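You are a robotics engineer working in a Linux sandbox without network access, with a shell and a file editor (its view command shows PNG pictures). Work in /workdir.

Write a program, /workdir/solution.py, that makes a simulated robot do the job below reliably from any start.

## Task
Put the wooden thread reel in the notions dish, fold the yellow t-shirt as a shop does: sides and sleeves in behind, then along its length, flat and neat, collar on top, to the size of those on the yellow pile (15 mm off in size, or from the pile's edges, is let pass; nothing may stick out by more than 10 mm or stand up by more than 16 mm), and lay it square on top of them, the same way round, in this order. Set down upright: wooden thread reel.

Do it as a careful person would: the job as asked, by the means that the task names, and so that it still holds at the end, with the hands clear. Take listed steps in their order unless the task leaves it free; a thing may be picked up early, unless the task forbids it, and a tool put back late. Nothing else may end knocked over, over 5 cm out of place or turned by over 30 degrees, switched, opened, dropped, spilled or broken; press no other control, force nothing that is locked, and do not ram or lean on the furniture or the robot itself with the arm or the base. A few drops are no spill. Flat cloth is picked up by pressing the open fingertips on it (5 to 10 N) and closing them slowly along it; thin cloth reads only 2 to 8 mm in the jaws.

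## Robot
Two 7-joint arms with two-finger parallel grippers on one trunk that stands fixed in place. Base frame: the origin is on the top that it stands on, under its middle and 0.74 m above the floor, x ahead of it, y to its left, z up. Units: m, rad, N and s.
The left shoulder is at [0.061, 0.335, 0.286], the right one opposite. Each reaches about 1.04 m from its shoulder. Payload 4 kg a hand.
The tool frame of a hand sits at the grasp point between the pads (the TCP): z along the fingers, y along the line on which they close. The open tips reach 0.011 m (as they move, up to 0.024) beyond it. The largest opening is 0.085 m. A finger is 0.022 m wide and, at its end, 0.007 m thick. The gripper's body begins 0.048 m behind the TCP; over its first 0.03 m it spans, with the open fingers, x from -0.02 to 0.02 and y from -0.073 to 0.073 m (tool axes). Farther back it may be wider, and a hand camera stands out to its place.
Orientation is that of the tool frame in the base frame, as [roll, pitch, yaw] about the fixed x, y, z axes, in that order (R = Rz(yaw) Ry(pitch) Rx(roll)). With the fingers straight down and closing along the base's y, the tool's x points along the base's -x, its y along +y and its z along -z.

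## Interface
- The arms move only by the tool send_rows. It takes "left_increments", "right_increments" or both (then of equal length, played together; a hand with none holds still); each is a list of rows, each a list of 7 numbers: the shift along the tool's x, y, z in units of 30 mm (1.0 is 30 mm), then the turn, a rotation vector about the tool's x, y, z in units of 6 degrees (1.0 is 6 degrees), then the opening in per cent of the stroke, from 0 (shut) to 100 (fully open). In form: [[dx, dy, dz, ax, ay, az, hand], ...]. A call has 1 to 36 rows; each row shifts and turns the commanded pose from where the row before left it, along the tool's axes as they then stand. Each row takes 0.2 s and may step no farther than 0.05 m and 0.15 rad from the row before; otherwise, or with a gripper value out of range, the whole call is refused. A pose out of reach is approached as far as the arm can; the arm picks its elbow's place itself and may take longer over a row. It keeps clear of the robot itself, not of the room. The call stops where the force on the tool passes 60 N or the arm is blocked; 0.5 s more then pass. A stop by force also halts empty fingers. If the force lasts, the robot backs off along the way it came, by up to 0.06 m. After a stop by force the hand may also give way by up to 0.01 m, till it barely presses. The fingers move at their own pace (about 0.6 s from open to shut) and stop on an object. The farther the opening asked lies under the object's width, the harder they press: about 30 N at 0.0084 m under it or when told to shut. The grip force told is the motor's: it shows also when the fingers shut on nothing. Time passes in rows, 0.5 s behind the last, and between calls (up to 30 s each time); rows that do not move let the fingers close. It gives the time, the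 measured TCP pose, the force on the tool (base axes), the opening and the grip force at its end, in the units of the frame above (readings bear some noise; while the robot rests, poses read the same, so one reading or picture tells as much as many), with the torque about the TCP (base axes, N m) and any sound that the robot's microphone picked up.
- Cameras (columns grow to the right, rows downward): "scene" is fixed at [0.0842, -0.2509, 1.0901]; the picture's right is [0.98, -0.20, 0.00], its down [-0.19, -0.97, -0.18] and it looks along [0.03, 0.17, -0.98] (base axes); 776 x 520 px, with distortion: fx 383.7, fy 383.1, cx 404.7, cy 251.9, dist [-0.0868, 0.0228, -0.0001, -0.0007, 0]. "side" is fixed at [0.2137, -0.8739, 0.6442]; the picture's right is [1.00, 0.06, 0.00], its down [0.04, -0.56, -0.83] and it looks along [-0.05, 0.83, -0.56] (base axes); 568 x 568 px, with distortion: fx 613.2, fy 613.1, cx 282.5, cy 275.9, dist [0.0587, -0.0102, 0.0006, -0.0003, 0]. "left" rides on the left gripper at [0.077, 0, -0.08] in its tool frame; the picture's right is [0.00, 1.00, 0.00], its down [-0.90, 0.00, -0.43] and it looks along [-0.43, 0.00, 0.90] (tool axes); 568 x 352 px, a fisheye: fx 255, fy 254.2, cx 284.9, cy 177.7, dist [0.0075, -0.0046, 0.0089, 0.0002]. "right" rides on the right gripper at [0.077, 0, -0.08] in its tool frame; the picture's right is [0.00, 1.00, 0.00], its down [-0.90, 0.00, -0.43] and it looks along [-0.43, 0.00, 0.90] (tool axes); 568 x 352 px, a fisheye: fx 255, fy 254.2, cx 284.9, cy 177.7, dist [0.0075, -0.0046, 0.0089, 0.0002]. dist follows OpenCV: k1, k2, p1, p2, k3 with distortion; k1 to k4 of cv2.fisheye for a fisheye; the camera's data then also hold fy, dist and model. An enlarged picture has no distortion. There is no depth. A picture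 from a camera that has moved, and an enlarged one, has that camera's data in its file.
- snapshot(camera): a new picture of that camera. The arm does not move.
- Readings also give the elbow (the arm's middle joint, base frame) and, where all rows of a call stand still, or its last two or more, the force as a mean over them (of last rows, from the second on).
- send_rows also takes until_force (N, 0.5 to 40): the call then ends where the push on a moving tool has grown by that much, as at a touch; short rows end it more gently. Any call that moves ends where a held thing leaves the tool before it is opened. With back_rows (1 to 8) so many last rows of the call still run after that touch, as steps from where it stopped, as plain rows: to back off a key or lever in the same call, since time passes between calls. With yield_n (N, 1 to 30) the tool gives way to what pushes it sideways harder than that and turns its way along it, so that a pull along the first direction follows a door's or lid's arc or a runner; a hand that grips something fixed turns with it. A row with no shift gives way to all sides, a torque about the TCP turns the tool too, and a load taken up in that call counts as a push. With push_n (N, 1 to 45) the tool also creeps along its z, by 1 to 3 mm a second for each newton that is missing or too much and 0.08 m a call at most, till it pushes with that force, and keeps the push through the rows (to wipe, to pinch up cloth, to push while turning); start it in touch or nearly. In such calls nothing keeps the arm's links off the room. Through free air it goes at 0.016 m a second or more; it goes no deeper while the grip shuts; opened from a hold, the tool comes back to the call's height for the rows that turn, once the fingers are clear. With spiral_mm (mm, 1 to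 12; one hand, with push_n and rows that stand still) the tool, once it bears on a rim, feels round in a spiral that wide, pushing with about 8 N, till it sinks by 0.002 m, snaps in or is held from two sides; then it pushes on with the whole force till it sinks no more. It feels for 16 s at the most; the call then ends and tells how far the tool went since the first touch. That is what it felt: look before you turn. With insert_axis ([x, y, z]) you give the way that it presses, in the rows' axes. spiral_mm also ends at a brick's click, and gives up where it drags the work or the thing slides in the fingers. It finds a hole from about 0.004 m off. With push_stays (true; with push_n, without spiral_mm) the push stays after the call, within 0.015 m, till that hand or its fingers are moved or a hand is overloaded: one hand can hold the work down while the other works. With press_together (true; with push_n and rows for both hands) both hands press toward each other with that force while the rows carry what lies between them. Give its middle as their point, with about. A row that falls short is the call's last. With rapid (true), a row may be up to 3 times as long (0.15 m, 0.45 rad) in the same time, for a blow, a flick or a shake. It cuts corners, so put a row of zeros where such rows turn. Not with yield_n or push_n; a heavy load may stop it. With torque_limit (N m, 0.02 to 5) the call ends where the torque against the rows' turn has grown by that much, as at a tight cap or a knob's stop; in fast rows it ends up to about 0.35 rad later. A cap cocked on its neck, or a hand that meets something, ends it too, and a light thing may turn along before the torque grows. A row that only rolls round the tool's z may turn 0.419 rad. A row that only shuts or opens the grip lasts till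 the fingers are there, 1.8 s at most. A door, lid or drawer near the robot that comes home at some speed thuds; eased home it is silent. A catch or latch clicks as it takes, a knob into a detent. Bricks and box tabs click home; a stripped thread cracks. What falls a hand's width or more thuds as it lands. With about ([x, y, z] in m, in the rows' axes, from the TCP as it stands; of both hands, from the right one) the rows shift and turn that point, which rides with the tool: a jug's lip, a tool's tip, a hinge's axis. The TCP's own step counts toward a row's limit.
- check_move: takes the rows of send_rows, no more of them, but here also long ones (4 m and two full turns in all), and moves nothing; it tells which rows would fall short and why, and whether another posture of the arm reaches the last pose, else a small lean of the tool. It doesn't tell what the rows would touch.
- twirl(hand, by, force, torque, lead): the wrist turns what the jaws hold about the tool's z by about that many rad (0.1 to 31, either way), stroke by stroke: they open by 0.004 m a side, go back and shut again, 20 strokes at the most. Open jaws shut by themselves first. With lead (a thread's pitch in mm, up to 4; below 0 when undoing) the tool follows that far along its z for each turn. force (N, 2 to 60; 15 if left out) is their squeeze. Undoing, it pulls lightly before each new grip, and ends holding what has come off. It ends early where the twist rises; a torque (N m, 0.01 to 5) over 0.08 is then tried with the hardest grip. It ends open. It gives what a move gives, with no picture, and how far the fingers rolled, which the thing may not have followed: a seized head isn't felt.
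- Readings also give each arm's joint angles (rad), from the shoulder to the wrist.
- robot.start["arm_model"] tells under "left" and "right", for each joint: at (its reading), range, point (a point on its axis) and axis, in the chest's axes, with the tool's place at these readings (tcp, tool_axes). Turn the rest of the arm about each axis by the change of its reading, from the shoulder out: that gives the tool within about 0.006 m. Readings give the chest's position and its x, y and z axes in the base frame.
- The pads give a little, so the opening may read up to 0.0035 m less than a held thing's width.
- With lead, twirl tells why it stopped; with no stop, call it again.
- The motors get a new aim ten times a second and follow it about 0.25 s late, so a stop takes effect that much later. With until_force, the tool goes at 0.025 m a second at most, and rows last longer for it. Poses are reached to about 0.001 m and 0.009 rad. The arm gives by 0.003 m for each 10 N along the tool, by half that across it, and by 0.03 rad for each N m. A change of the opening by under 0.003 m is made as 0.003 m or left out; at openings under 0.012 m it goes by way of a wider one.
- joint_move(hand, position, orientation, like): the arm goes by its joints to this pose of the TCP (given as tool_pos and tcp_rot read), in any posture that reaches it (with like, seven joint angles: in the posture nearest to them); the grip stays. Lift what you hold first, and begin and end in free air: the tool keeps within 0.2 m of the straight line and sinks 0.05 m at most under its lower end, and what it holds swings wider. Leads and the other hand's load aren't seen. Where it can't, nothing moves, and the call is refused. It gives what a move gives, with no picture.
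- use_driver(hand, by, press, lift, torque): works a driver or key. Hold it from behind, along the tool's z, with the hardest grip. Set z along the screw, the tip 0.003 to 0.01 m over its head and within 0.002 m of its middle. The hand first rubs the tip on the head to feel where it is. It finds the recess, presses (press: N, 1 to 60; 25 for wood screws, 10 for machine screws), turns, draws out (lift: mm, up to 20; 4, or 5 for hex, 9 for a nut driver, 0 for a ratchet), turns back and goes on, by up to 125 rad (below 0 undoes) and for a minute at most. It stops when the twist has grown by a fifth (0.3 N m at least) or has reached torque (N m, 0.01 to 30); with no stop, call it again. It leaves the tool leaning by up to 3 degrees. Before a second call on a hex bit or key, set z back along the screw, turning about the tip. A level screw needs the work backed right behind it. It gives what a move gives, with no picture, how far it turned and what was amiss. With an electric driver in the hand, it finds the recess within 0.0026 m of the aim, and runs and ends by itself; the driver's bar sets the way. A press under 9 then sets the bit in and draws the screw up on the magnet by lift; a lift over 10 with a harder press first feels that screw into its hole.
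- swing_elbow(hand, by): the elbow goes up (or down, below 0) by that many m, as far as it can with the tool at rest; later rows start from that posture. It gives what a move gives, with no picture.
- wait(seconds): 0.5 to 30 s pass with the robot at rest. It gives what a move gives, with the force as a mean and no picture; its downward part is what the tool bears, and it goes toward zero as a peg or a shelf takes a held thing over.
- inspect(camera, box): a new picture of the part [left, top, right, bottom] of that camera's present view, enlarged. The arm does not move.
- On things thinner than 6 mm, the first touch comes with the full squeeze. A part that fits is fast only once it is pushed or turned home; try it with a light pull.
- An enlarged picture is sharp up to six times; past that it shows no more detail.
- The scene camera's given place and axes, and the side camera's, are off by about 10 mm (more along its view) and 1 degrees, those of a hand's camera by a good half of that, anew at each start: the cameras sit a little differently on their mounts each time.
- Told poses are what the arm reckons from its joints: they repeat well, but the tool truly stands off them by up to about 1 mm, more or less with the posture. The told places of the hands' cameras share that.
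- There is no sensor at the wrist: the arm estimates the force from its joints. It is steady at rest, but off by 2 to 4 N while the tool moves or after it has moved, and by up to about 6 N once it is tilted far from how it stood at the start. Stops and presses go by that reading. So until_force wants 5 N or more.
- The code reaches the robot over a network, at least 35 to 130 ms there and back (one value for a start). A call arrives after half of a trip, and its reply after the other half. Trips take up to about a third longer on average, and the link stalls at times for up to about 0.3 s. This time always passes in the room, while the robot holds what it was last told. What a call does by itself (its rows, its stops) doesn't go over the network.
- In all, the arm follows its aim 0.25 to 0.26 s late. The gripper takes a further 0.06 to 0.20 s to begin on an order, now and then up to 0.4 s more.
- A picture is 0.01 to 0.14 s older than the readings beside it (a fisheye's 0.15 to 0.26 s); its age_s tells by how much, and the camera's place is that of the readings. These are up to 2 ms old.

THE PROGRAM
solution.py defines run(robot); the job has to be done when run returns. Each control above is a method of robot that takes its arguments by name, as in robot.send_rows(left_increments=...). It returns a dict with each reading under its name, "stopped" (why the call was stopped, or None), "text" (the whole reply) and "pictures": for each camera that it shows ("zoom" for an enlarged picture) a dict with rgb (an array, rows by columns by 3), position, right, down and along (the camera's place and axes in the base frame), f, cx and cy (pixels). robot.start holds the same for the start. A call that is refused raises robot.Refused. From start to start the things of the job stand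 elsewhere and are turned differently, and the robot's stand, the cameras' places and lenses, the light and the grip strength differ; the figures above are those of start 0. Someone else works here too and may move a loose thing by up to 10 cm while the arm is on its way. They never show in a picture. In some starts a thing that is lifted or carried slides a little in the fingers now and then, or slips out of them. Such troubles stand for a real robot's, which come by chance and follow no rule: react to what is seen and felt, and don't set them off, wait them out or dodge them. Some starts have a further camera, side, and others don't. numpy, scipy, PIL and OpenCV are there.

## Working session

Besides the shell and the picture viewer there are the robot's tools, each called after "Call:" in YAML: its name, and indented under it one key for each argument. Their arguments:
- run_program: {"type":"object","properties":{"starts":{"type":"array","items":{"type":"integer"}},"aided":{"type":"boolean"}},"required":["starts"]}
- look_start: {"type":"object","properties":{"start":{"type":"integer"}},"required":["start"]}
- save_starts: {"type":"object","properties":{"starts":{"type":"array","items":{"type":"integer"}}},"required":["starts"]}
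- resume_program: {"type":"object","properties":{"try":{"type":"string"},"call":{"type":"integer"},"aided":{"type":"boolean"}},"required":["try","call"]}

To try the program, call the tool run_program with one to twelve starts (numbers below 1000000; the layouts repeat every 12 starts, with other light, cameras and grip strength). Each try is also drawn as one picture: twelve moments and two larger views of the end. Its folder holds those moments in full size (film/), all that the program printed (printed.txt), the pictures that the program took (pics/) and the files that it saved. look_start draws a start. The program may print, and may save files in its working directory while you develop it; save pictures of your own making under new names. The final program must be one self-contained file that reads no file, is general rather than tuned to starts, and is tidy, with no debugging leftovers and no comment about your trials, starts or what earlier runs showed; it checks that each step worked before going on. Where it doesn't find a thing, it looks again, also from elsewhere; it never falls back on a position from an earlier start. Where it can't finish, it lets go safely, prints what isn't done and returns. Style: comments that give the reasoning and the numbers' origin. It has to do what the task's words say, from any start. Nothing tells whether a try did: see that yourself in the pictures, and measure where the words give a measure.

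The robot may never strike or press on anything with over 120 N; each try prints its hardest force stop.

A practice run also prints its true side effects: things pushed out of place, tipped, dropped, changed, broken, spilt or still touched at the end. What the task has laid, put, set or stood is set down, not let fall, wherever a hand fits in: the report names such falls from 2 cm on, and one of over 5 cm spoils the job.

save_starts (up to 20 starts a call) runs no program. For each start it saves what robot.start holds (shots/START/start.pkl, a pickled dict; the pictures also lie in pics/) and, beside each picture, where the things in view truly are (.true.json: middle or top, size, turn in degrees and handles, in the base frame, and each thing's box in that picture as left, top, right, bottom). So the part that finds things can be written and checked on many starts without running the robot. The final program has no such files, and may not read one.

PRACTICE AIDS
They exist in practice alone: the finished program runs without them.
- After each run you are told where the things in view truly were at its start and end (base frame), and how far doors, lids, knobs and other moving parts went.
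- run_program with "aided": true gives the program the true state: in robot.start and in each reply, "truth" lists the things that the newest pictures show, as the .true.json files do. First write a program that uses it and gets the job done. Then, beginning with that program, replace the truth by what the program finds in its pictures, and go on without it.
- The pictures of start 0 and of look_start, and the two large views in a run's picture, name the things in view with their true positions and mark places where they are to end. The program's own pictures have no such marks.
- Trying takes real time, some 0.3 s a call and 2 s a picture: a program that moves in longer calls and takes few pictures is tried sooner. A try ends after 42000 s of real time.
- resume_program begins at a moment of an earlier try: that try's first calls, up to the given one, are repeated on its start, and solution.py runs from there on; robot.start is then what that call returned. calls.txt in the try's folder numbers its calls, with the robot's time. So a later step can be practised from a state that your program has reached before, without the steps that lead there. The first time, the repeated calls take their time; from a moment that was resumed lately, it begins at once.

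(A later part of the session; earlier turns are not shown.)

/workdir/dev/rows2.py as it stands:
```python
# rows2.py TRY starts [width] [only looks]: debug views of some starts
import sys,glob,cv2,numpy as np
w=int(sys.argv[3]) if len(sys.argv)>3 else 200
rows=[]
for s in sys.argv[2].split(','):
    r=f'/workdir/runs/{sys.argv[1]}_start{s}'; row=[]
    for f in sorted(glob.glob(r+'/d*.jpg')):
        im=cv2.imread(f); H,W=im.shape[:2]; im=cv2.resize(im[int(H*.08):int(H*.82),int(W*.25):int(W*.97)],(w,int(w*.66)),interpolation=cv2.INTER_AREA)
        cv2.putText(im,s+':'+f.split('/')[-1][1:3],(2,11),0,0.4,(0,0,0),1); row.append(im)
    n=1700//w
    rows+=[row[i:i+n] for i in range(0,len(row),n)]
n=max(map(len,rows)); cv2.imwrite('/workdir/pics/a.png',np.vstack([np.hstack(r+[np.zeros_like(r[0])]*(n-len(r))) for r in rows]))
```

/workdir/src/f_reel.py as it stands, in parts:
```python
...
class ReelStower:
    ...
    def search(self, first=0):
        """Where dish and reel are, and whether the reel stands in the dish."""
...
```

Call:
run_program:
  starts: [12,13,14,15,16,17,18,19,20,21,22,23]
  aided: true

```text
start 12: the program ran to its end; ended at 645 s after 256 calls; force stops 0; side effects: sheep shirt is still touched; picture: runs/031_start12/film.png
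truly, at the start (base frame, m): wooden thread reel middle [0.191, 0.326, 0.025], turned 66.0 degrees; notions dish top [0.297, 0.296, 0.004], turned 75.0 degrees; yellow t-shirt middle [0.242, -0.264, 0.029], its own corners (two of the hem, then the upper outer ends) [[0.301, -0.241, 0.002], [0.281, -0.305, 0.002], [0.249, -0.35, 0.004], [0.218, -0.237, 0.001]], the middle of its top edge [0.234, -0.325, 0.027], 22% lying open; folded yellow t-shirt middle [0.192, 0.058, 0.03], turned 111.0 degrees; folded yellow t-shirt middle [0.196, 0.063, 0.01], turned 109.0 degrees
truly, at the end (base frame, m): wooden thread reel middle [0.294, 0.297, 0.029], turned 44.0 degrees; notions dish top [0.297, 0.296, 0.004], turned 75.0 degrees; yellow t-shirt middle [0.204, -0.375, 0.007], its own corners (two of the hem, then the upper outer ends) [[0.366, -0.538, 0.007], [0.392, -0.252, 0.012], [0.153, -0.152, 0.009], [0.086, -0.585, 0.016]], the middle of its top edge [0.1, -0.356, 0.002], 77% lying open; notions dish middle [0.297, 0.296, 0.014], turned 75.0 degrees; folded yellow t-shirt middle [0.192, 0.058, 0.03], turned 111.0 degrees; folded yellow t-shirt middle [0.196, 0.063, 0.01], turned 109.0 degrees
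truly, parts that move: red beads drawer slides from 0 (shut) to 129 (open) mm: 0 at the start, 0 to 0 on the way, 0 at the end; red bobbins drawer slides from 0 (shut) to 129 (open) mm: 0 at the start, 0 to 0 on the way, 0 at the end; red thread drawer slides from 0 (shut) to 129 (open) mm: 0 at the start, 0 to 0 on the way, 0 at the end; red buttons drawer slides from 0 (shut) to 129 (open) mm: 0 at the start, 0 to 0 on the way, 0 at the end; pink beads drawer slides from 0 (shut) to 129 (open) mm: 0 at the start, 0 to 0 on the way, 0 at the end; pink buttons drawer slides from 0 (shut) to 129 (open) mm: 0 at the start, 0 to 0 on the way, 0 at the end; pink thread drawer slides from 0 (shut) to 129 (open) mm: 0 at the start, 0 to 0 on the way, 0 at the end; dress form torso turns from 0 (shut) to 360 (open) degrees: -0 at the start, -0 to -0 on the way, -0 at the end
MttattatataMtatatattatatataE

start 13: the program ran to its end; ended at 311 s after 130 calls; force stops 0; side effects: none; picture: runs/031_start13/film.png
truly, at the start (base frame, m): wooden thread reel middle [0.17, 0.37, 0.025], turned 100.0 degrees; notions dish top [0.284, 0.368, 0.004], turned 99.0 degrees; yellow t-shirt middle [0.216, -0.143, 0.029], its own corners (two of the hem, then the upper outer ends) [[0.271, -0.112, 0.002], [0.26, -0.178, 0.002], [0.234, -0.227, 0.004], [0.189, -0.119, 0.001]], the middle of its top edge [0.216, -0.204, 0.027], 22% lying open; red bobbins drawer middle [0.195, 0.6, 0.354], slid to 0.0 (shut 0.0, open 0.129); red thread drawer middle [0.195, 0.6, 0.262], slid to 0.0 (shut 0.0, open 0.129); pink bobbins drawer middle [0.195, 0.715, 0.354], slid to 0.0 (shut 0.0, open 0.129); pink thread drawer middle [0.195, 0.715, 0.262], slid to 0.0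 (shut 0.0, open 0.129); red beads drawer middle [0.195, 0.6, 0.17], slid to 0.0 (shut 0.0, open 0.129); pink beads drawer middle [0.195, 0.715, 0.17], slid to 0.0 (shut 0.0, open 0.129); folded yellow t-shirt middle [0.228, 0.125, 0.03], turned 74.0 degrees; red buttons drawer middle [0.195, 0.6, 0.078], slid to 0.0 (shut 0.0, open 0.129); folded yellow t-shirt middle [0.238, 0.131, 0.01], turned 71.0 degrees; pink buttons drawer middle [0.195, 0.715, 0.078], slid to 0.0 (shut 0.0, open 0.129); notions dish middle [0.284, 0.368, 0.014], turned 99.0 degrees
truly, at the end (base frame, m): wooden thread reel middle [0.281, 0.369, 0.029], turned 90.0 degrees; notions dish top [0.284, 0.368, 0.004], turned 99.0 degrees; yellow t-shirt middle [0.33, -0.542, 0.018], its own corners (two of the hem, then the upper outer ends) [[0.292, -0.536, 0.002], [0.371, -0.474, 0.003], [0.329, -0.365, 0.002], [0.373, -0.52, 0.016]], the middle of its top edge [0.327, -0.474, 0.006], 33% lying open; folded yellow t-shirt middle [0.228, 0.125, 0.03], turned 74.0 degrees; folded yellow t-shirt middle [0.238, 0.131, 0.01], turned 71.0 degrees; notions dish middle [0.284, 0.368, 0.014], turned 99.0 degrees
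truly, parts that move: red bobbins drawer slides from 0 (shut) to 129 (open) mm: 0 at the start, 0 to 0 on the way, 0 at the end; red thread drawer slides from 0 (shut) to 129 (open) mm: 0 at the start, 0 to 0 on the way, 0 at the end; pink bobbins drawer slides from 0 (shut) to 129 (open) mm: 0 at the start, 0 to 0 on the way, 0 at the end; pink thread drawer slides from 0 (shut) to 129 (open) mm: 0 at the start, 0 to 0 on the way, 0 at the end; red beads drawer slides from 0 (shut) to 129 (open) mm: 0 at the start, 0 to 0 on the way, 0 at the end; pink beads drawer slides from 0 (shut) to 129 (open) mm: 0 at the start, 0 to 0 on the way, 0 at the end; red buttons drawer slides from 0 (shut) to 129 (open) mm: 0 at the start, 0 to 0 on the way, 0 at the end; pink buttons drawer slides from 0 (shut) to 129 (open) mm: 0 at the start, 0 to 0 on the way, 0 at the end
ttascccflpE

start 14: the program ran to its end; ended at 615 s after 235 calls; force stops 0; side effects: sheep shirt is still touched; picture: runs/031_start14/film.png
truly, at the start (base frame, m): wooden thread reel middle [0.176, 0.341, 0.025], turned 52.0 degrees; notions dish top [0.313, 0.347, 0.004], turned 57.0 degrees; yellow t-shirt middle [0.192, -0.18, 0.029], its own corners (two of the hem, then the upper outer ends) [[0.248, -0.148, 0.002], [0.237, -0.214, 0.002], [0.212, -0.264, 0.004], [0.165, -0.157, 0.001]], the middle of its top edge [0.194, -0.242, 0.027], 21% lying open; folded yellow t-shirt middle [0.218, 0.117, 0.03], turned 105.0 degrees; folded yellow t-shirt middle [0.222, 0.121, 0.01], turned 102.0 degrees; notions dish middle [0.313, 0.347, 0.014], turned 57.0 degrees
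truly, at the end (base frame, m): wooden thread reel middle [0.311, 0.345, 0.029], turned 57.0 degrees; notions dish top [0.313, 0.347, 0.004], turned 57.0 degrees; yellow t-shirt middle [0.175, -0.256, 0.016], its own corners (two of the hem, then the upper outer ends) [[0.141, -0.418, 0.002], [0.191, -0.414, 0.002], [0.213, -0.203, 0.001], [0.187, -0.127, 0.028]], the middle of its top edge [0.17, -0.132, 0.003], 36% lying open; notions dish middle [0.313, 0.347, 0.014], turned 57.0 degrees; folded yellow t-shirt middle [0.218, 0.117, 0.03], turned 105.0 degrees; folded yellow t-shirt middle [0.222, 0.121, 0.01], turned 102.0 degrees
truly, parts that move: red bobbins drawer slides from 0 (shut) to 129 (open) mm: 0 at the start, 0 to 0 on the way, 0 at the end; red thread drawer slides from 0 (shut) to 129 (open) mm: 0 at the start, 0 to 0 on the way, 0 at the end; red beads drawer slides from 0 (shut) to 129 (open) mm: 0 at the start, 0 to 0 on the way, 0 at the end; red buttons drawer slides from 0 (shut) to 129 (open) mm: 0 at the start, 0 to 0 on the way, 0 at the end; pink beads drawer slides from 0 (shut) to 129 (open) mm: 0 at the start, 0 to 0 on the way, 0 at the end; pink buttons drawer slides from 0 (shut) to 129 (open) mm: 0 at the start, 0 to 0 on the way, 0 at the end; pink thread drawer slides from 0 (shut) to 129 (open) mm: 0 at the start, 0 to 0 on the way, 0 at the end; pink bobbins drawer slides from 0 (shut) to 129 (open) mm: 0 at the start, 0 to 0 on the way, 0 at the end
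ttattatataMtatattattattaE

start 15: the program ran to its end; ended at 597 s after 233 calls; force stops 0; side effects: sheep shirt is still touched; picture: runs/031_start15/film.png
truly, at the start (base frame, m): wooden thread reel middle [0.192, 0.322, 0.025], turned 50.0 degrees; notions dish top [0.296, 0.346, 0.004], turned 110.0 degrees; yellow t-shirt middle [0.266, -0.247, 0.029], its own corners (two of the hem, then the upper outer ends) [[0.327, -0.231, 0.002], [0.3, -0.292, 0.002], [0.263, -0.333, 0.004], [0.245, -0.217, 0.001]], the middle of its top edge [0.251, -0.307, 0.027], 21% lying open; folded yellow t-shirt middle [0.19, 0.102, 0.03], turned 72.0 degrees; folded yellow t-shirt middle [0.201, 0.108, 0.01], turned 69.0 degrees; notions dish middle [0.296, 0.346, 0.014], turned 110.0 degrees
truly, at the end (base frame, m): wooden thread reel middle [0.292, 0.345, 0.029], turned 58.0 degrees; notions dish top [0.296, 0.346, 0.004], turned 110.0 degrees; yellow t-shirt middle [0.189, -0.296, 0.008], its own corners (two of the hem, then the upper outer ends) [[0.078, -0.099, 0.01], [0.182, -0.129, 0.011], [0.415, -0.351, 0.005], [0.223, -0.346, 0.006]], the middle of its top edge [0.204, -0.454, 0.002], 58% lying open; notions dish middle [0.296, 0.346, 0.014], turned 110.0 degrees; folded yellow t-shirt middle [0.19, 0.102, 0.03], turned 72.0 degrees; folded yellow t-shirt middle [0.201, 0.108, 0.01], turned 69.0 degrees
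truly, parts that move: red beads drawer slides from 0 (shut) to 129 (open) mm: 0 at the start, 0 to 0 on the way, 0 at the end; red bobbins drawer slides from 0 (shut) to 129 (open) mm: 0 at the start, 0 to 0 on the way, 0 at the end; red thread drawer slides from 0 (shut) to 129 (open) mm: 0 at the start, 0 to 0 on the way, 0 at the end; red buttons drawer slides from 0 (shut) to 129 (open) mm: 0 at the start, 0 to 0 on the way, 0 at the end; pink beads drawer slides from 0 (shut) to 129 (open) mm: 0 at the start, 0 to 0 on the way, 0 at the end; pink buttons drawer slides from 0 (shut) to 129 (open) mm: 0 at the start, 0 to 0 on the way, 0 at the end; pink thread drawer slides from 0 (shut) to 129 (open) mm: 0 at the start, 0 to 0 on the way, 0 at the end; dress form torso turns from 0 (shut) to 360 (open) degrees: -0 at the start, -0 to -0 on the way, -0 at the end
ttasttatatatatastatatasE

start 16: the program ran to its end; ended at 277 s after 114 calls; force stops 0; side effects: none; picture: runs/031_start16/film.png
truly, at the start (base frame, m): wooden thread reel middle [0.17, 0.362, 0.025], turned 81.0 degrees; notions dish top [0.338, 0.361, 0.004], turned 90.0 degrees; yellow t-shirt middle [0.244, -0.195, 0.029], its own corners (two of the hem, then the upper outer ends) [[0.301, -0.166, 0.002], [0.287, -0.232, 0.002], [0.26, -0.28, 0.004], [0.218, -0.171, 0.001]], the middle of its top edge [0.242, -0.257, 0.027], 21% lying open; folded yellow t-shirt middle [0.228, 0.122, 0.03], turned 98.0 degrees; folded yellow t-shirt middle [0.233, 0.127, 0.01], turned 96.0 degrees
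truly, at the end (base frame, m): wooden thread reel middle [0.337, 0.359, 0.029], turned 73.0 degrees; notions dish top [0.338, 0.361, 0.004], turned 90.0 degrees; yellow t-shirt middle [0.293, -0.13, 0.026], its own corners (two of the hem, then the upper outer ends) [[0.313, -0.202, 0.002], [0.204, -0.163, 0.005], [0.292, -0.153, 0.022], [0.271, -0.107, 0.001]], the middle of its top edge [0.317, -0.198, 0.017], 19% lying open; folded yellow t-shirt middle [0.228, 0.122, 0.03], turned 98.0 degrees; notions dish middle [0.338, 0.361, 0.014], turned 90.0 degrees; folded yellow t-shirt middle [0.233, 0.127, 0.01], turned 96.0 degrees
truly, parts that move: red bobbins drawer slides from 0 (shut) to 129 (open) mm: 0 at the start, 0 to 0 on the way, 0 at the end; red thread drawer slides from 0 (shut) to 129 (open) mm: 0 at the start, 0 to 0 on the way, 0 at the end; red beads drawer slides from 0 (shut) to 129 (open) mm: 0 at the start, 0 to 0 on the way, 0 at the end; red buttons drawer slides from 0 (shut) to 129 (open) mm: 0 at the start, 0 to 0 on the way, 0 at the end; pink beads drawer slides from 0 (shut) to 129 (open) mm: 0 at the start, 0 to 0 on the way, 0 at the end; pink buttons drawer slides from 0 (shut) to 129 (open) mm: 0 at the start, 0 to 0 on the way, 0 at the end; pink thread drawer slides from 0 (shut) to 129 (open) mm: 0 at the start, 0 to 0 on the way, 0 at the end; pink bobbins drawer slides from 0 (shut) to 129 (open) mm: 0 at the start, 0 to 0 on the way, 0 at the end
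ttascflpE

start 17: the program ran to its end; ended at 516 s after 201 calls; force stops 0; side effects: none; picture: runs/031_start17/film.png
truly, at the start (base frame, m): wooden thread reel middle [0.151, 0.303, 0.025], turned 88.0 degrees; notions dish top [0.296, 0.332, 0.004], turned 80.0 degrees; yellow t-shirt middle [0.213, -0.28, 0.029], its own corners (two of the hem, then the upper outer ends) [[0.268, -0.249, 0.002], [0.257, -0.315, 0.002], [0.232, -0.364, 0.004], [0.185, -0.256, 0.001]], the middle of its top edge [0.213, -0.342, 0.027], 21% lying open; folded yellow t-shirt middle [0.186, 0.117, 0.03], turned 85.0 degrees
truly, at the end (base frame, m): wooden thread reel middle [0.292, 0.33, 0.029], turned 107.0 degrees; notions dish top [0.296, 0.332, 0.004], turned 80.0 degrees; yellow t-shirt middle [0.199, -0.271, 0.006], its own corners (two of the hem, then the upper outer ends) [[0.112, -0.103, 0.007], [0.263, -0.066, 0.002], [0.399, -0.354, 0.005], [0.233, -0.375, 0.01]], the middle of its top edge [0.179, -0.443, 0.002], 69% lying open; notions dish middle [0.296, 0.332, 0.014], turned 80.0 degrees; folded yellow t-shirt middle [0.186, 0.117, 0.03], turned 85.0 degrees; folded yellow t-shirt middle [0.193, 0.124, 0.01], turned 82.0 degrees
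truly, parts that move: red bobbins drawer slides from 0 (shut) to 129 (open) mm: 0 at the start, 0 to 0 on the way, 0 at the end; red thread drawer slides from 0 (shut) to 129 (open) mm: 0 at the start, 0 to 0 on the way, 0 at the end; red beads drawer slides from 0 (shut) to 129 (open) mm: 0 at the start, 0 to 0 on the way, 0 at the end; red buttons drawer slides from 0 (shut) to 129 (open) mm: 0 at the start, 0 to 0 on the way, 0 at the end; pink beads drawer slides from 0 (shut) to 129 (open) mm: 0 at the start, 0 to 0 on the way, 0 at the end; pink buttons drawer slides from 0 (shut) to 129 (open) mm: 0 at the start, 0 to 0 on the way, 0 at the end; pink thread drawer slides from 0 (shut) to 129 (open) mm: 0 at the start, 0 to 0 on the way, 0 at the end; dress form torso turns from 0 (shut) to 360 (open) degrees: -0 at the start, -0 to -0 on the way, -0 at the end
ttattattaMttattasccsE

start 18: the program ran to its end; ended at 656 s after 254 calls; force stops 0; side effects: sheep shirt is still touched; picture: runs/031_start18/film.png
truly, at the start (base frame, m): wooden thread reel middle [0.192, 0.351, 0.025], turned 67.0 degrees; notions dish top [0.301, 0.334, 0.004], turned 78.0 degrees; yellow t-shirt middle [0.229, -0.22, 0.029], its own corners (two of the hem, then the upper outer ends) [[0.284, -0.189, 0.002], [0.273, -0.255, 0.002], [0.248, -0.304, 0.004], [0.201, -0.196, 0.001]], the middle of its top edge [0.229, -0.282, 0.027], 21% lying open; folded yellow t-shirt middle [0.228, 0.133, 0.03], turned 84.0 degrees; folded yellow t-shirt middle [0.235, 0.14, 0.01], turned 81.0 degrees
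truly, at the end (base frame, m): wooden thread reel middle [0.299, 0.334, 0.029], turned 58.0 degrees; notions dish top [0.301, 0.334, 0.004], turned 78.0 degrees; yellow t-shirt middle [0.197, -0.335, 0.007], its own corners (two of the hem, then the upper outer ends) [[0.328, -0.519, 0.012], [0.394, -0.235, 0.008], [0.141, -0.104, 0.007], [0.135, -0.544, 0.001]], the middle of its top edge [0.108, -0.328, 0.002], 72% lying open; folded yellow t-shirt middle [0.228, 0.133, 0.03], turned 84.0 degrees; notions dish middle [0.301, 0.334, 0.014], turned 78.0 degrees; folded yellow t-shirt middle [0.235, 0.14, 0.01], turned 81.0 degrees
truly, parts that move: red thread drawer slides from 0 (shut) to 129 (open) mm: 0 at the start, 0 to 0 on the way, 0 at the end; red beads drawer slides from 0 (shut) to 129 (open) mm: 0 at the start, 0 to 0 on the way, 0 at the end; red bobbins drawer slides from 0 (shut) to 129 (open) mm: 0 at the start, 0 to 0 on the way, 0 at the end; red buttons drawer slides from 0 (shut) to 129 (open) mm: 0 at the start, 0 to 0 on the way, 0 at the end; pink beads drawer slides from 0 (shut) to 129 (open) mm: 0 at the start, 0 to 0 on the way, 0 at the end; pink buttons drawer slides from 0 (shut) to 129 (open) mm: 0 at the start, 0 to 0 on the way, 0 at the end; pink thread drawer slides from 0 (shut) to 129 (open) mm: 0 at the start, 0 to 0 on the way, 0 at the end; pink bobbins drawer slides from 0 (shut) to 129 (open) mm: 0 at the start, 0 to 0 on the way, 0 at the end
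ttataMtatatastattatatatataE

start 19: the program ran to its end; ended at 417 s after 182 calls; force stops 0; side effects: none; picture: runs/031_start19/film.png
truly, at the start (base frame, m): wooden thread reel middle [0.154, 0.346, 0.025], turned 106.0 degrees; notions dish top [0.332, 0.311, 0.004], turned 111.0 degrees; yellow t-shirt middle [0.264, -0.218, 0.029], its own corners (two of the hem, then the upper outer ends) [[0.327, -0.212, 0.002], [0.29, -0.268, 0.002], [0.247, -0.303, 0.004], [0.248, -0.186, 0.001]], the middle of its top edge [0.239, -0.275, 0.027], 22% lying open; folded yellow t-shirt middle [0.201, 0.101, 0.03], turned 97.0 degrees
truly, at the end (base frame, m): wooden thread reel middle [0.332, 0.312, 0.029], turned 95.0 degrees; notions dish top [0.332, 0.311, 0.004], turned 111.0 degrees; yellow t-shirt middle [0.215, 0.108, 0.052], its own corners (two of the hem, then the upper outer ends) [[0.176, 0.042, 0.042], [0.153, 0.159, 0.042], [0.193, 0.086, 0.042], [0.148, 0.136, 0.049]], the middle of its top edge [0.099, 0.097, 0.039], 32% lying open; folded yellow t-shirt middle [0.201, 0.101, 0.03], turned 97.0 degrees; folded yellow t-shirt middle [0.205, 0.106, 0.01], turned 94.0 degrees; notions dish middle [0.332, 0.311, 0.014], turned 111.0 degrees; red thread drawer middle [0.195, 0.6, 0.262], slid to 0.0 (shut 0.0, open 0.129); red bobbins drawer middle [0.195, 0.6, 0.354], slid to 0.0 (shut 0.0, open 0.129); red beads drawer middle [0.195, 0.6, 0.17], slid to 0.0 (shut 0.0, open 0.129); red buttons drawer middle [0.195, 0.6, 0.078], slid to 0.0 (shut 0.0, open 0.129)
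truly, parts that move: red bobbins drawer slides from 0 (shut) to 129 (open) mm: 0 at the start, 0 to 0 on the way, 0 at the end; red thread drawer slides from 0 (shut) to 129 (open) mm: 0 at the start, 0 to 0 on the way, 0 at the end; red beads drawer slides from 0 (shut) to 129 (open) mm: 0 at the start, 0 to 0 on the way, 0 at the end; red buttons drawer slides from 0 (shut) to 129 (open) mm: 0 at the start, 0 to 0 on the way, 0 at the end; pink beads drawer slides from 0 (shut) to 129 (open) mm: 0 at the start, 0 to 0 on the way, 0 at the end; pink buttons drawer slides from 0 (shut) to 129 (open) mm: 0 at the start, 0 to 0 on the way, 0 at the end; pink thread drawer slides from 0 (shut) to 129 (open) mm: 0 at the start, 0 to 0 on the way, 0 at the end; pink bobbins drawer slides from 0 (shut) to 129 (open) mm: 0 at the start, 0 to 0 on the way, 0 at the end
ttatastascflp

start 20: the program ran to its end; ended at 477 s after 202 calls; force stops 0; side effects: none; picture: runs/031_start20/film.png
truly, at the start (base frame, m): wooden thread reel middle [0.185, 0.371, 0.025], turned 68.0 degrees; notions dish top [0.29, 0.344, 0.004], turned 158.0 degrees; yellow t-shirt middle [0.169, -0.186, 0.029], its own corners (two of the hem, then the upper outer ends) [[0.218, -0.145, 0.002], [0.22, -0.212, 0.002], [0.204, -0.265, 0.004], [0.138, -0.169, 0.001]], the middle of its top edge [0.182, -0.247, 0.027], 22% lying open; folded yellow t-shirt middle [0.246, 0.087, 0.03], turned 92.0 degrees; folded yellow t-shirt middle [0.25, 0.094, 0.01], turned 89.0 degrees; notions dish middle [0.29, 0.344, 0.014], turned 158.0 degrees
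truly, at the end (base frame, m): wooden thread reel middle [0.287, 0.343, 0.029], turned 55.0 degrees; notions dish top [0.29, 0.344, 0.004], turned 158.0 degrees; yellow t-shirt middle [0.255, 0.095, 0.052], its own corners (two of the hem, then the upper outer ends) [[0.202, 0.018, 0.042], [0.214, 0.151, 0.042], [0.232, 0.088, 0.042], [0.189, 0.094, 0.042]], the middle of its top edge [0.138, 0.106, 0.03], 34% lying open; folded yellow t-shirt middle [0.246, 0.087, 0.03], turned 92.0 degrees; folded yellow t-shirt middle [0.25, 0.094, 0.01], turned 89.0 degrees; notions dish middle [0.29, 0.344, 0.014], turned 158.0 degrees; red thread drawer middle [0.195, 0.6, 0.262], slid to 0.0 (shut 0.0, open 0.129); red bobbins drawer middle [0.195, 0.6, 0.354], slid to 0.0 (shut 0.0, open 0.129); red beads drawer middle [0.195, 0.6, 0.17], slid to 0.0 (shut 0.0, open 0.129); red buttons drawer middle [0.195, 0.6, 0.078], slid to 0.0 (shut 0.0, open 0.129)
truly, parts that move: red bobbins drawer slides from 0 (shut) to 129 (open) mm: 0 at the start, 0 to 0 on the way, 0 at the end; red thread drawer slides from 0 (shut) to 129 (open) mm: 0 at the start, 0 to 0 on the way, 0 at the end; red beads drawer slides from 0 (shut) to 129 (open) mm: 0 at the start, 0 to 0 on the way, 0 at the end; red buttons drawer slides from 0 (shut) to 129 (open) mm: 0 at the start, 0 to 0 on the way, 0 at the end; pink beads drawer slides from 0 (shut) to 129 (open) mm: 0 at the start, 0 to 0 on the way, 0 at the end; pink buttons drawer slides from 0 (shut) to 129 (open) mm: 0 at the start, 0 to 0 on the way, 0 at the end; pink thread drawer slides from 0 (shut) to 129 (open) mm: 0 at the start, 0 to 0 on the way, 0 at the end; pink bobbins drawer slides from 0 (shut) to 129 (open) mm: 0 at the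 start, 0 to 0 on the way, 0 at the end
ttatatatascscflp

start 21: the program ran to its end; ended at 638 s after 244 calls; force stops 0; side effects: sheep shirt is still touched; picture: runs/031_start21/film.png
truly, at the start (base frame, m): wooden thread reel middle [0.174, 0.385, 0.025], turned 64.0 degrees; notions dish top [0.284, 0.309, 0.004], turned 98.0 degrees; yellow t-shirt middle [0.271, -0.165, 0.029], its own corners (two of the hem, then the upper outer ends) [[0.334, -0.159, 0.002], [0.297, -0.215, 0.002], [0.254, -0.25, 0.004], [0.255, -0.133, 0.001]], the middle of its top edge [0.246, -0.222, 0.027], 21% lying open; folded yellow t-shirt middle [0.214, 0.108, 0.03], turned 67.0 degrees; folded yellow t-shirt middle [0.227, 0.113, 0.01], turned 64.0 degrees
truly, at the end (base frame, m): wooden thread reel middle [0.281, 0.309, 0.029], turned 34.0 degrees; notions dish top [0.284, 0.309, 0.004], turned 98.0 degrees; yellow t-shirt middle [0.171, -0.328, 0.009], its own corners (two of the hem, then the upper outer ends) [[0.229, -0.336, 0.002], [0.145, -0.095, 0.008], [0.384, -0.286, 0.007], [0.02, -0.468, -0.038]], the middle of its top edge [0.164, -0.337, 0.006], 46% lying open; notions dish middle [0.284, 0.309, 0.014], turned 98.0 degrees; folded yellow t-shirt middle [0.214, 0.108, 0.03], turned 67.0 degrees; folded yellow t-shirt middle [0.227, 0.113, 0.01], turned 64.0 degrees
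truly, parts that move: red bobbins drawer slides from 0 (shut) to 129 (open) mm: 0 at the start, 0 to 0 on the way, 0 at the end; red thread drawer slides from 0 (shut) to 129 (open) mm: 0 at the start, 0 to 0 on the way, 0 at the end; red beads drawer slides from 0 (shut) to 129 (open) mm: 0 at the start, 0 to 0 on the way, 0 at the end; red buttons drawer slides from 0 (shut) to 129 (open) mm: 0 at the start, 0 to 0 on the way, 0 at the end; pink beads drawer slides from 0 (shut) to 129 (open) mm: 0 at the start, 0 to 0 on the way, 0 at the end; pink buttons drawer slides from 0 (shut) to 129 (open) mm: 0 at the start, 0 to 0 on the way, 0 at the end; pink thread drawer slides from 0 (shut) to 129 (open) mm: 0 at the start, 0 to 0 on the way, 0 at the end; dress form torso turns from 0 (shut) to 360 (open) degrees: -0 at the start, -0 to -0 on the way, -0 at the end
ttattattattatatatatatataE

start 22: the program ran to its end; ended at 300 s after 133 calls; force stops 0; side effects: none; picture: runs/031_start22/film.png
truly, at the start (base frame, m): wooden thread reel middle [0.171, 0.323, 0.025], turned 118.0 degrees; notions dish top [0.3, 0.354, 0.004], turned 111.0 degrees; yellow t-shirt middle [0.236, -0.138, 0.029], its own corners (two of the hem, then the upper outer ends) [[0.297, -0.122, 0.002], [0.27, -0.183, 0.002], [0.233, -0.224, 0.004], [0.215, -0.108, 0.001]], the middle of its top edge [0.221, -0.198, 0.027], 22% lying open; red thread drawer middle [0.195, 0.6, 0.262], slid to 0.0 (shut 0.0, open 0.129); red beads drawer middle [0.195, 0.6, 0.17], slid to 0.0 (shut 0.0, open 0.129); notions dish middle [0.3, 0.354, 0.014], turned 111.0 degrees; folded yellow t-shirt middle [0.232, 0.095, 0.03], turned 61.0 degrees; pink thread drawer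 middle [0.195, 0.715, 0.262], slid to 0.0 (shut 0.0, open 0.129); red buttons drawer middle [0.195, 0.6, 0.078], slid to 0.0 (shut 0.0, open 0.129); folded yellow t-shirt middle [0.246, 0.097, 0.01], turned 58.0 degrees; pink beads drawer middle [0.195, 0.715, 0.17], slid to 0.0 (shut 0.0, open 0.129); pink buttons drawer middle [0.195, 0.715, 0.078], slid to 0.0 (shut 0.0, open 0.129)
truly, at the end (base frame, m): wooden thread reel middle [0.297, 0.356, 0.029], turned 129.0 degrees; notions dish top [0.3, 0.354, 0.004], turned 111.0 degrees; yellow t-shirt middle [0.237, 0.097, 0.05], its own corners (two of the hem, then the upper outer ends) [[0.139, 0.076, 0.046], [0.214, 0.175, 0.045], [0.208, 0.123, 0.043], [0.183, 0.132, 0.042]], the middle of its top edge [0.144, 0.155, 0.032], 35% lying open; folded yellow t-shirt middle [0.232, 0.095, 0.03], turned 61.0 degrees; folded yellow t-shirt middle [0.246, 0.097, 0.01], turned 58.0 degrees; notions dish middle [0.3, 0.354, 0.014], turned 111.0 degrees; red buttons drawer middle [0.195, 0.6, 0.078], slid to 0.0 (shut 0.0, open 0.129)
truly, parts that move: red thread drawer slides from 0 (shut) to 129 (open) mm: 0 at the start, 0 to 0 on the way, 0 at the end; red beads drawer slides from 0 (shut) to 129 (open) mm: 0 at the start, 0 to 0 on the way, 0 at the end; pink thread drawer slides from 0 (shut) to 129 (open) mm: 0 at the start, 0 to 0 on the way, 0 at the end; red buttons drawer slides from 0 (shut) to 129 (open) mm: 0 at the start, 0 to 0 on the way, 0 at the end; pink beads drawer slides from 0 (shut) to 129 (open) mm: 0 at the start, 0 to 0 on the way, 0 at the end; pink buttons drawer slides from 0 (shut) to 129 (open) mm: 0 at the start, 0 to 0 on the way, 0 at the end; red bobbins drawer slides from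 0 (shut) to 129 (open) mm: 0 at the start, 0 to 0 on the way, 0 at the end; pink bobbins drawer slides from 0 (shut) to 129 (open) mm: 0 at the start, 0 to 0 on the way, 0 at the end
ttascflp

start 23: the program ran to its end; ended at 665 s after 253 calls; force stops 0; side effects: sheep shirt is still touched; picture: runs/031_start23/film.png
truly, at the start (base frame, m): wooden thread reel middle [0.207, 0.329, 0.025], turned 113.0 degrees; notions dish top [0.319, 0.324, 0.004], turned 121.0 degrees; yellow t-shirt middle [0.238, -0.216, 0.029], its own corners (two of the hem, then the upper outer ends) [[0.299, -0.199, 0.002], [0.273, -0.26, 0.002], [0.236, -0.302, 0.004], [0.217, -0.187, 0.001]], the middle of its top edge [0.224, -0.276, 0.027], 21% lying open; folded yellow t-shirt middle [0.237, 0.067, 0.03], turned 62.0 degrees; folded yellow t-shirt middle [0.251, 0.069, 0.01], turned 59.0 degrees
truly, at the end (base frame, m): wooden thread reel middle [0.317, 0.325, 0.029], turned 113.0 degrees; notions dish top [0.319, 0.324, 0.004], turned 121.0 degrees; yellow t-shirt middle [0.185, -0.262, 0.006], its own corners (two of the hem, then the upper outer ends) [[0.314, -0.07, 0.002], [0.392, -0.353, 0.01], [0.128, -0.49, 0.001], [0.101, -0.103, 0.001]], the middle of its top edge [0.186, -0.275, 0.002], 72% lying open; notions dish middle [0.319, 0.324, 0.014], turned 121.0 degrees; folded yellow t-shirt middle [0.237, 0.067, 0.03], turned 62.0 degrees; folded yellow t-shirt middle [0.251, 0.069, 0.01], turned 59.0 degrees
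truly, parts that move: red bobbins drawer slides from 0 (shut) to 129 (open) mm: 0 at the start, 0 to 0 on the way, 0 at the end; red thread drawer slides from 0 (shut) to 129 (open) mm: 0 at the start, 0 to 0 on the way, 0 at the end; red beads drawer slides from 0 (shut) to 129 (open) mm: 0 at the start, 0 to 0 on the way, 0 at the end; red buttons drawer slides from 0 (shut) to 129 (open) mm: 0 at the start, 0 to 0 on the way, 0 at the end; pink beads drawer slides from 0 (shut) to 129 (open) mm: 0 at the start, 0 to 0 on the way, 0 at the end; pink buttons drawer slides from 0 (shut) to 129 (open) mm: 0 at the start, 0 to 0 on the way, 0 at the end; pink thread drawer slides from 0 (shut) to 129 (open) mm: 0 at the start, 0 to 0 on the way, 0 at the end; pink bobbins drawer slides from 0 (shut) to 129 (open) mm: 0 at the start, 0 to 0 on the way, 0 at the end
ttattatatatatatatatatatasE
```

```bash
cd /workdir
cat > dev/steps.py <<'E'
import sys,glob,re
for r in sorted(glob.glob(f'/workdir/runs/{sys.argv[1]}_*')):
    o=[]
    for l in open(r+'/log.txt'):
        if l.startswith('lie'):
            m=re.search(r'\(np.float64\(([\d.]+)\), array\(\[([^\]]*)\]',l); a=float(l.split()[1])
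            o.append(f'[{a*1000:.0f}'+(f' {float(m[1]):.2f} {float(m[2].split(",")[2])*57.3:.0f}' if m else '')+']')
        elif l.startswith('STEP'): o.append(l[5:50].strip() if l[5] in 'ME' else l[5])
        elif l.startswith('span'): o.append(f'{float(l.split()[1])*100:.0f}')
        elif l.startswith('REPINCH'): o.append('R')
        elif l.startswith(('CHECK','REFUSED')): o.append('!')
    print(r.split('start')[1],''.join(o))
E
python3 dev/steps.py 031; grep -h "^N \|^strip\|^packet" runs/031_start{13,16,19,20,22}/log.txt | sed 's/np.float64//g'; python3 dev/rows2.py 031 12,14,23 170
```

```text
12 MISHAP stopped in row 2 (left hand): the forc[27]t[38]ta31[34]t[36]ta33[53 0.77 -25]ta37[54 0.79 8]ta!MISHAP a hand does not get to its place[42]ta34[61 0.84 -64]ta41[65 0.87 38]ta38[51 0.75 -158]t[44]ta46[87 0.82 -4]ta44[90 0.93 174]ta39[85 0.82 77]ta46END the shirt could not be spread out
13 [29]t[38]ta36[59 0.80 -58]s[83 0.88 -66]c[94 0.96 -84]c[94 0.97 -79]c[90 0.96 -79]flpEND stopped in row 3 (left hand): the held th
14 [29]t[38]ta34[30]t[47]ta40[82 0.82 -2]ta38[57 0.84 -18]ta41MISHAP the cloth is no longer in the fingers[39]ta36[42]ta38[41]t[39]ta38[46]t[52 0.79 99]ta37[47]t[43]ta36END the shirt could not be spread out
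15 [26]t[36]ta39[59 0.83 -117]s[41]t[37]ta40[63 0.86 31]ta40[92 0.94 171]ta39[83 0.82 -12]ta45[85 0.93 169]ta45[91 0.81 -96]s[78 0.84 -163]ta39[84 0.83 80]ta44[79 0.91 -183]ta47[66 0.88 -43]sEND the shirt could not be spread out
16 [28]t[38]ta44[69 0.92 -141]s[94 0.93 -81]c[92 0.97 -81]flpEND stopped in row 3 (right hand): the held t
17 [27]t[35]ta30[37]t[45]ta31[49 0.73 77]t[39]ta46MISHAP the cloth is no longer in the fingers[45]t[31]ta37[33]t[36]ta38[65 0.87 -56]s[95 0.93 -80]c[93 0.97 -81]c[90 0.83 -78]sEND the shirt could not be spread out
18 [28]t[36]ta38[61 0.84 18]ta46MISHAP the cloth is no longer in the fingers[50 0.85 -173]ta40[51 0.75 77]ta43[79 0.93 33]ta40[86 0.83 -96]s[83 0.90 -167]ta43[50 0.71 -145]t[42]ta45[83 0.94 33]ta40[87 0.93 175]ta41[84 0.91 168]ta39[86 0.82 82]ta45END the shirt could not be spread out
19 [27]t[42]ta30[44]ta37[58 0.81 -109]s[79 0.84 54]ta43[71 0.93 -50]s[94 0.93 -80]c[91 0.96 -80]fRlp
20 [29]t[38]ta30[55 0.78 66]ta42[65 0.89 43]ta40[92 0.94 170]ta45[77 0.91 -48]s[87 0.85 -76]c[96 0.84 -82]s[92 0.94 -78]c[95 0.97 -78]flp
21 [27]t[37]ta32[35]t[44]ta27[33]t[42]ta31[52 0.72 -60]t[46]ta34[58 0.83 -96]ta45[67 0.85 20]ta40[58 0.79 -59]ta45[68 0.86 31]ta44[91 0.93 180]ta42[89 0.94 169]ta41END the shirt could not be spread out
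22 [29]t[35]ta43[67 0.92 -54]s[92 0.91 -78]c[93 0.96 -80]flp
23 [27]t[39]ta39[46]t[44]ta44[87 0.83 81]ta44[87 0.84 81]ta45[85 0.83 73]ta44[83 0.91 169]ta39[84 0.81 -12]ta44[88 0.81 -4]ta43[83 0.81 -12]ta45[78 0.92 167]ta40[83 0.83 -13]ta44[89 0.82 -95]sEND the shirt could not be spread out
strip 0.38282249254985967 [0.185, 0.176, 0.165]
packet 0.2021109402330235 [0.189, 0.175]
strip 0.38157825082562313 [0.184, 0.171, 0.159]
packet 0.2022616904718792 [0.184, 0.176]
strip 0.3846340080968169 [0.164, 0.166, 0.165]
packet 0.2058197649659102 [0.175, 0.173]
N laid [[-54, 35], [59, 41], [-15, 9], [41, 48], [8, 104]] 0.082 [[84, 102], [-79, 99], [-82, -94], [84, -92]]
N pats [[-58, 34], [61, 42], [-16, 11], [39, 50], [7, 103]] 0.072 [[91, 94], [-80, 100], [-80, -98], [84, -90]]
strip 0.38241051953205796 [0.184, 0.177, 0.168]
packet 0.20517237624449003 [0.186, 0.175]
N laid [[-71, 47], [62, 31], [1, 13], [6, 55], [22, 107]] 0.084 [[103, 88], [-94, 92], [-76, -92], [89, -95]]
N pats [[-69, 46], [63, 30], [0, 14], [7, 57], [21, 107]] 0.074 [[104, 92], [-93, 88], [-73, -94], [89, -97]]
strip 0.38163380781309575 [0.186, 0.175, 0.16]
packet 0.2000505041223073 [0.188, 0.18]
N laid [[-65, 70], [57, 52], [9, 33], [4, 59], [5, 104]] 0.08 [[-97, 91], [-82, -88], [82, -95], [104, 76]]
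N pats [[-66, 70], [57, 55], [9, 34], [4, 60], [4, 105]] 0.068 [[-98, 92], [-91, -85], [85, -95], [105, 81]]
```

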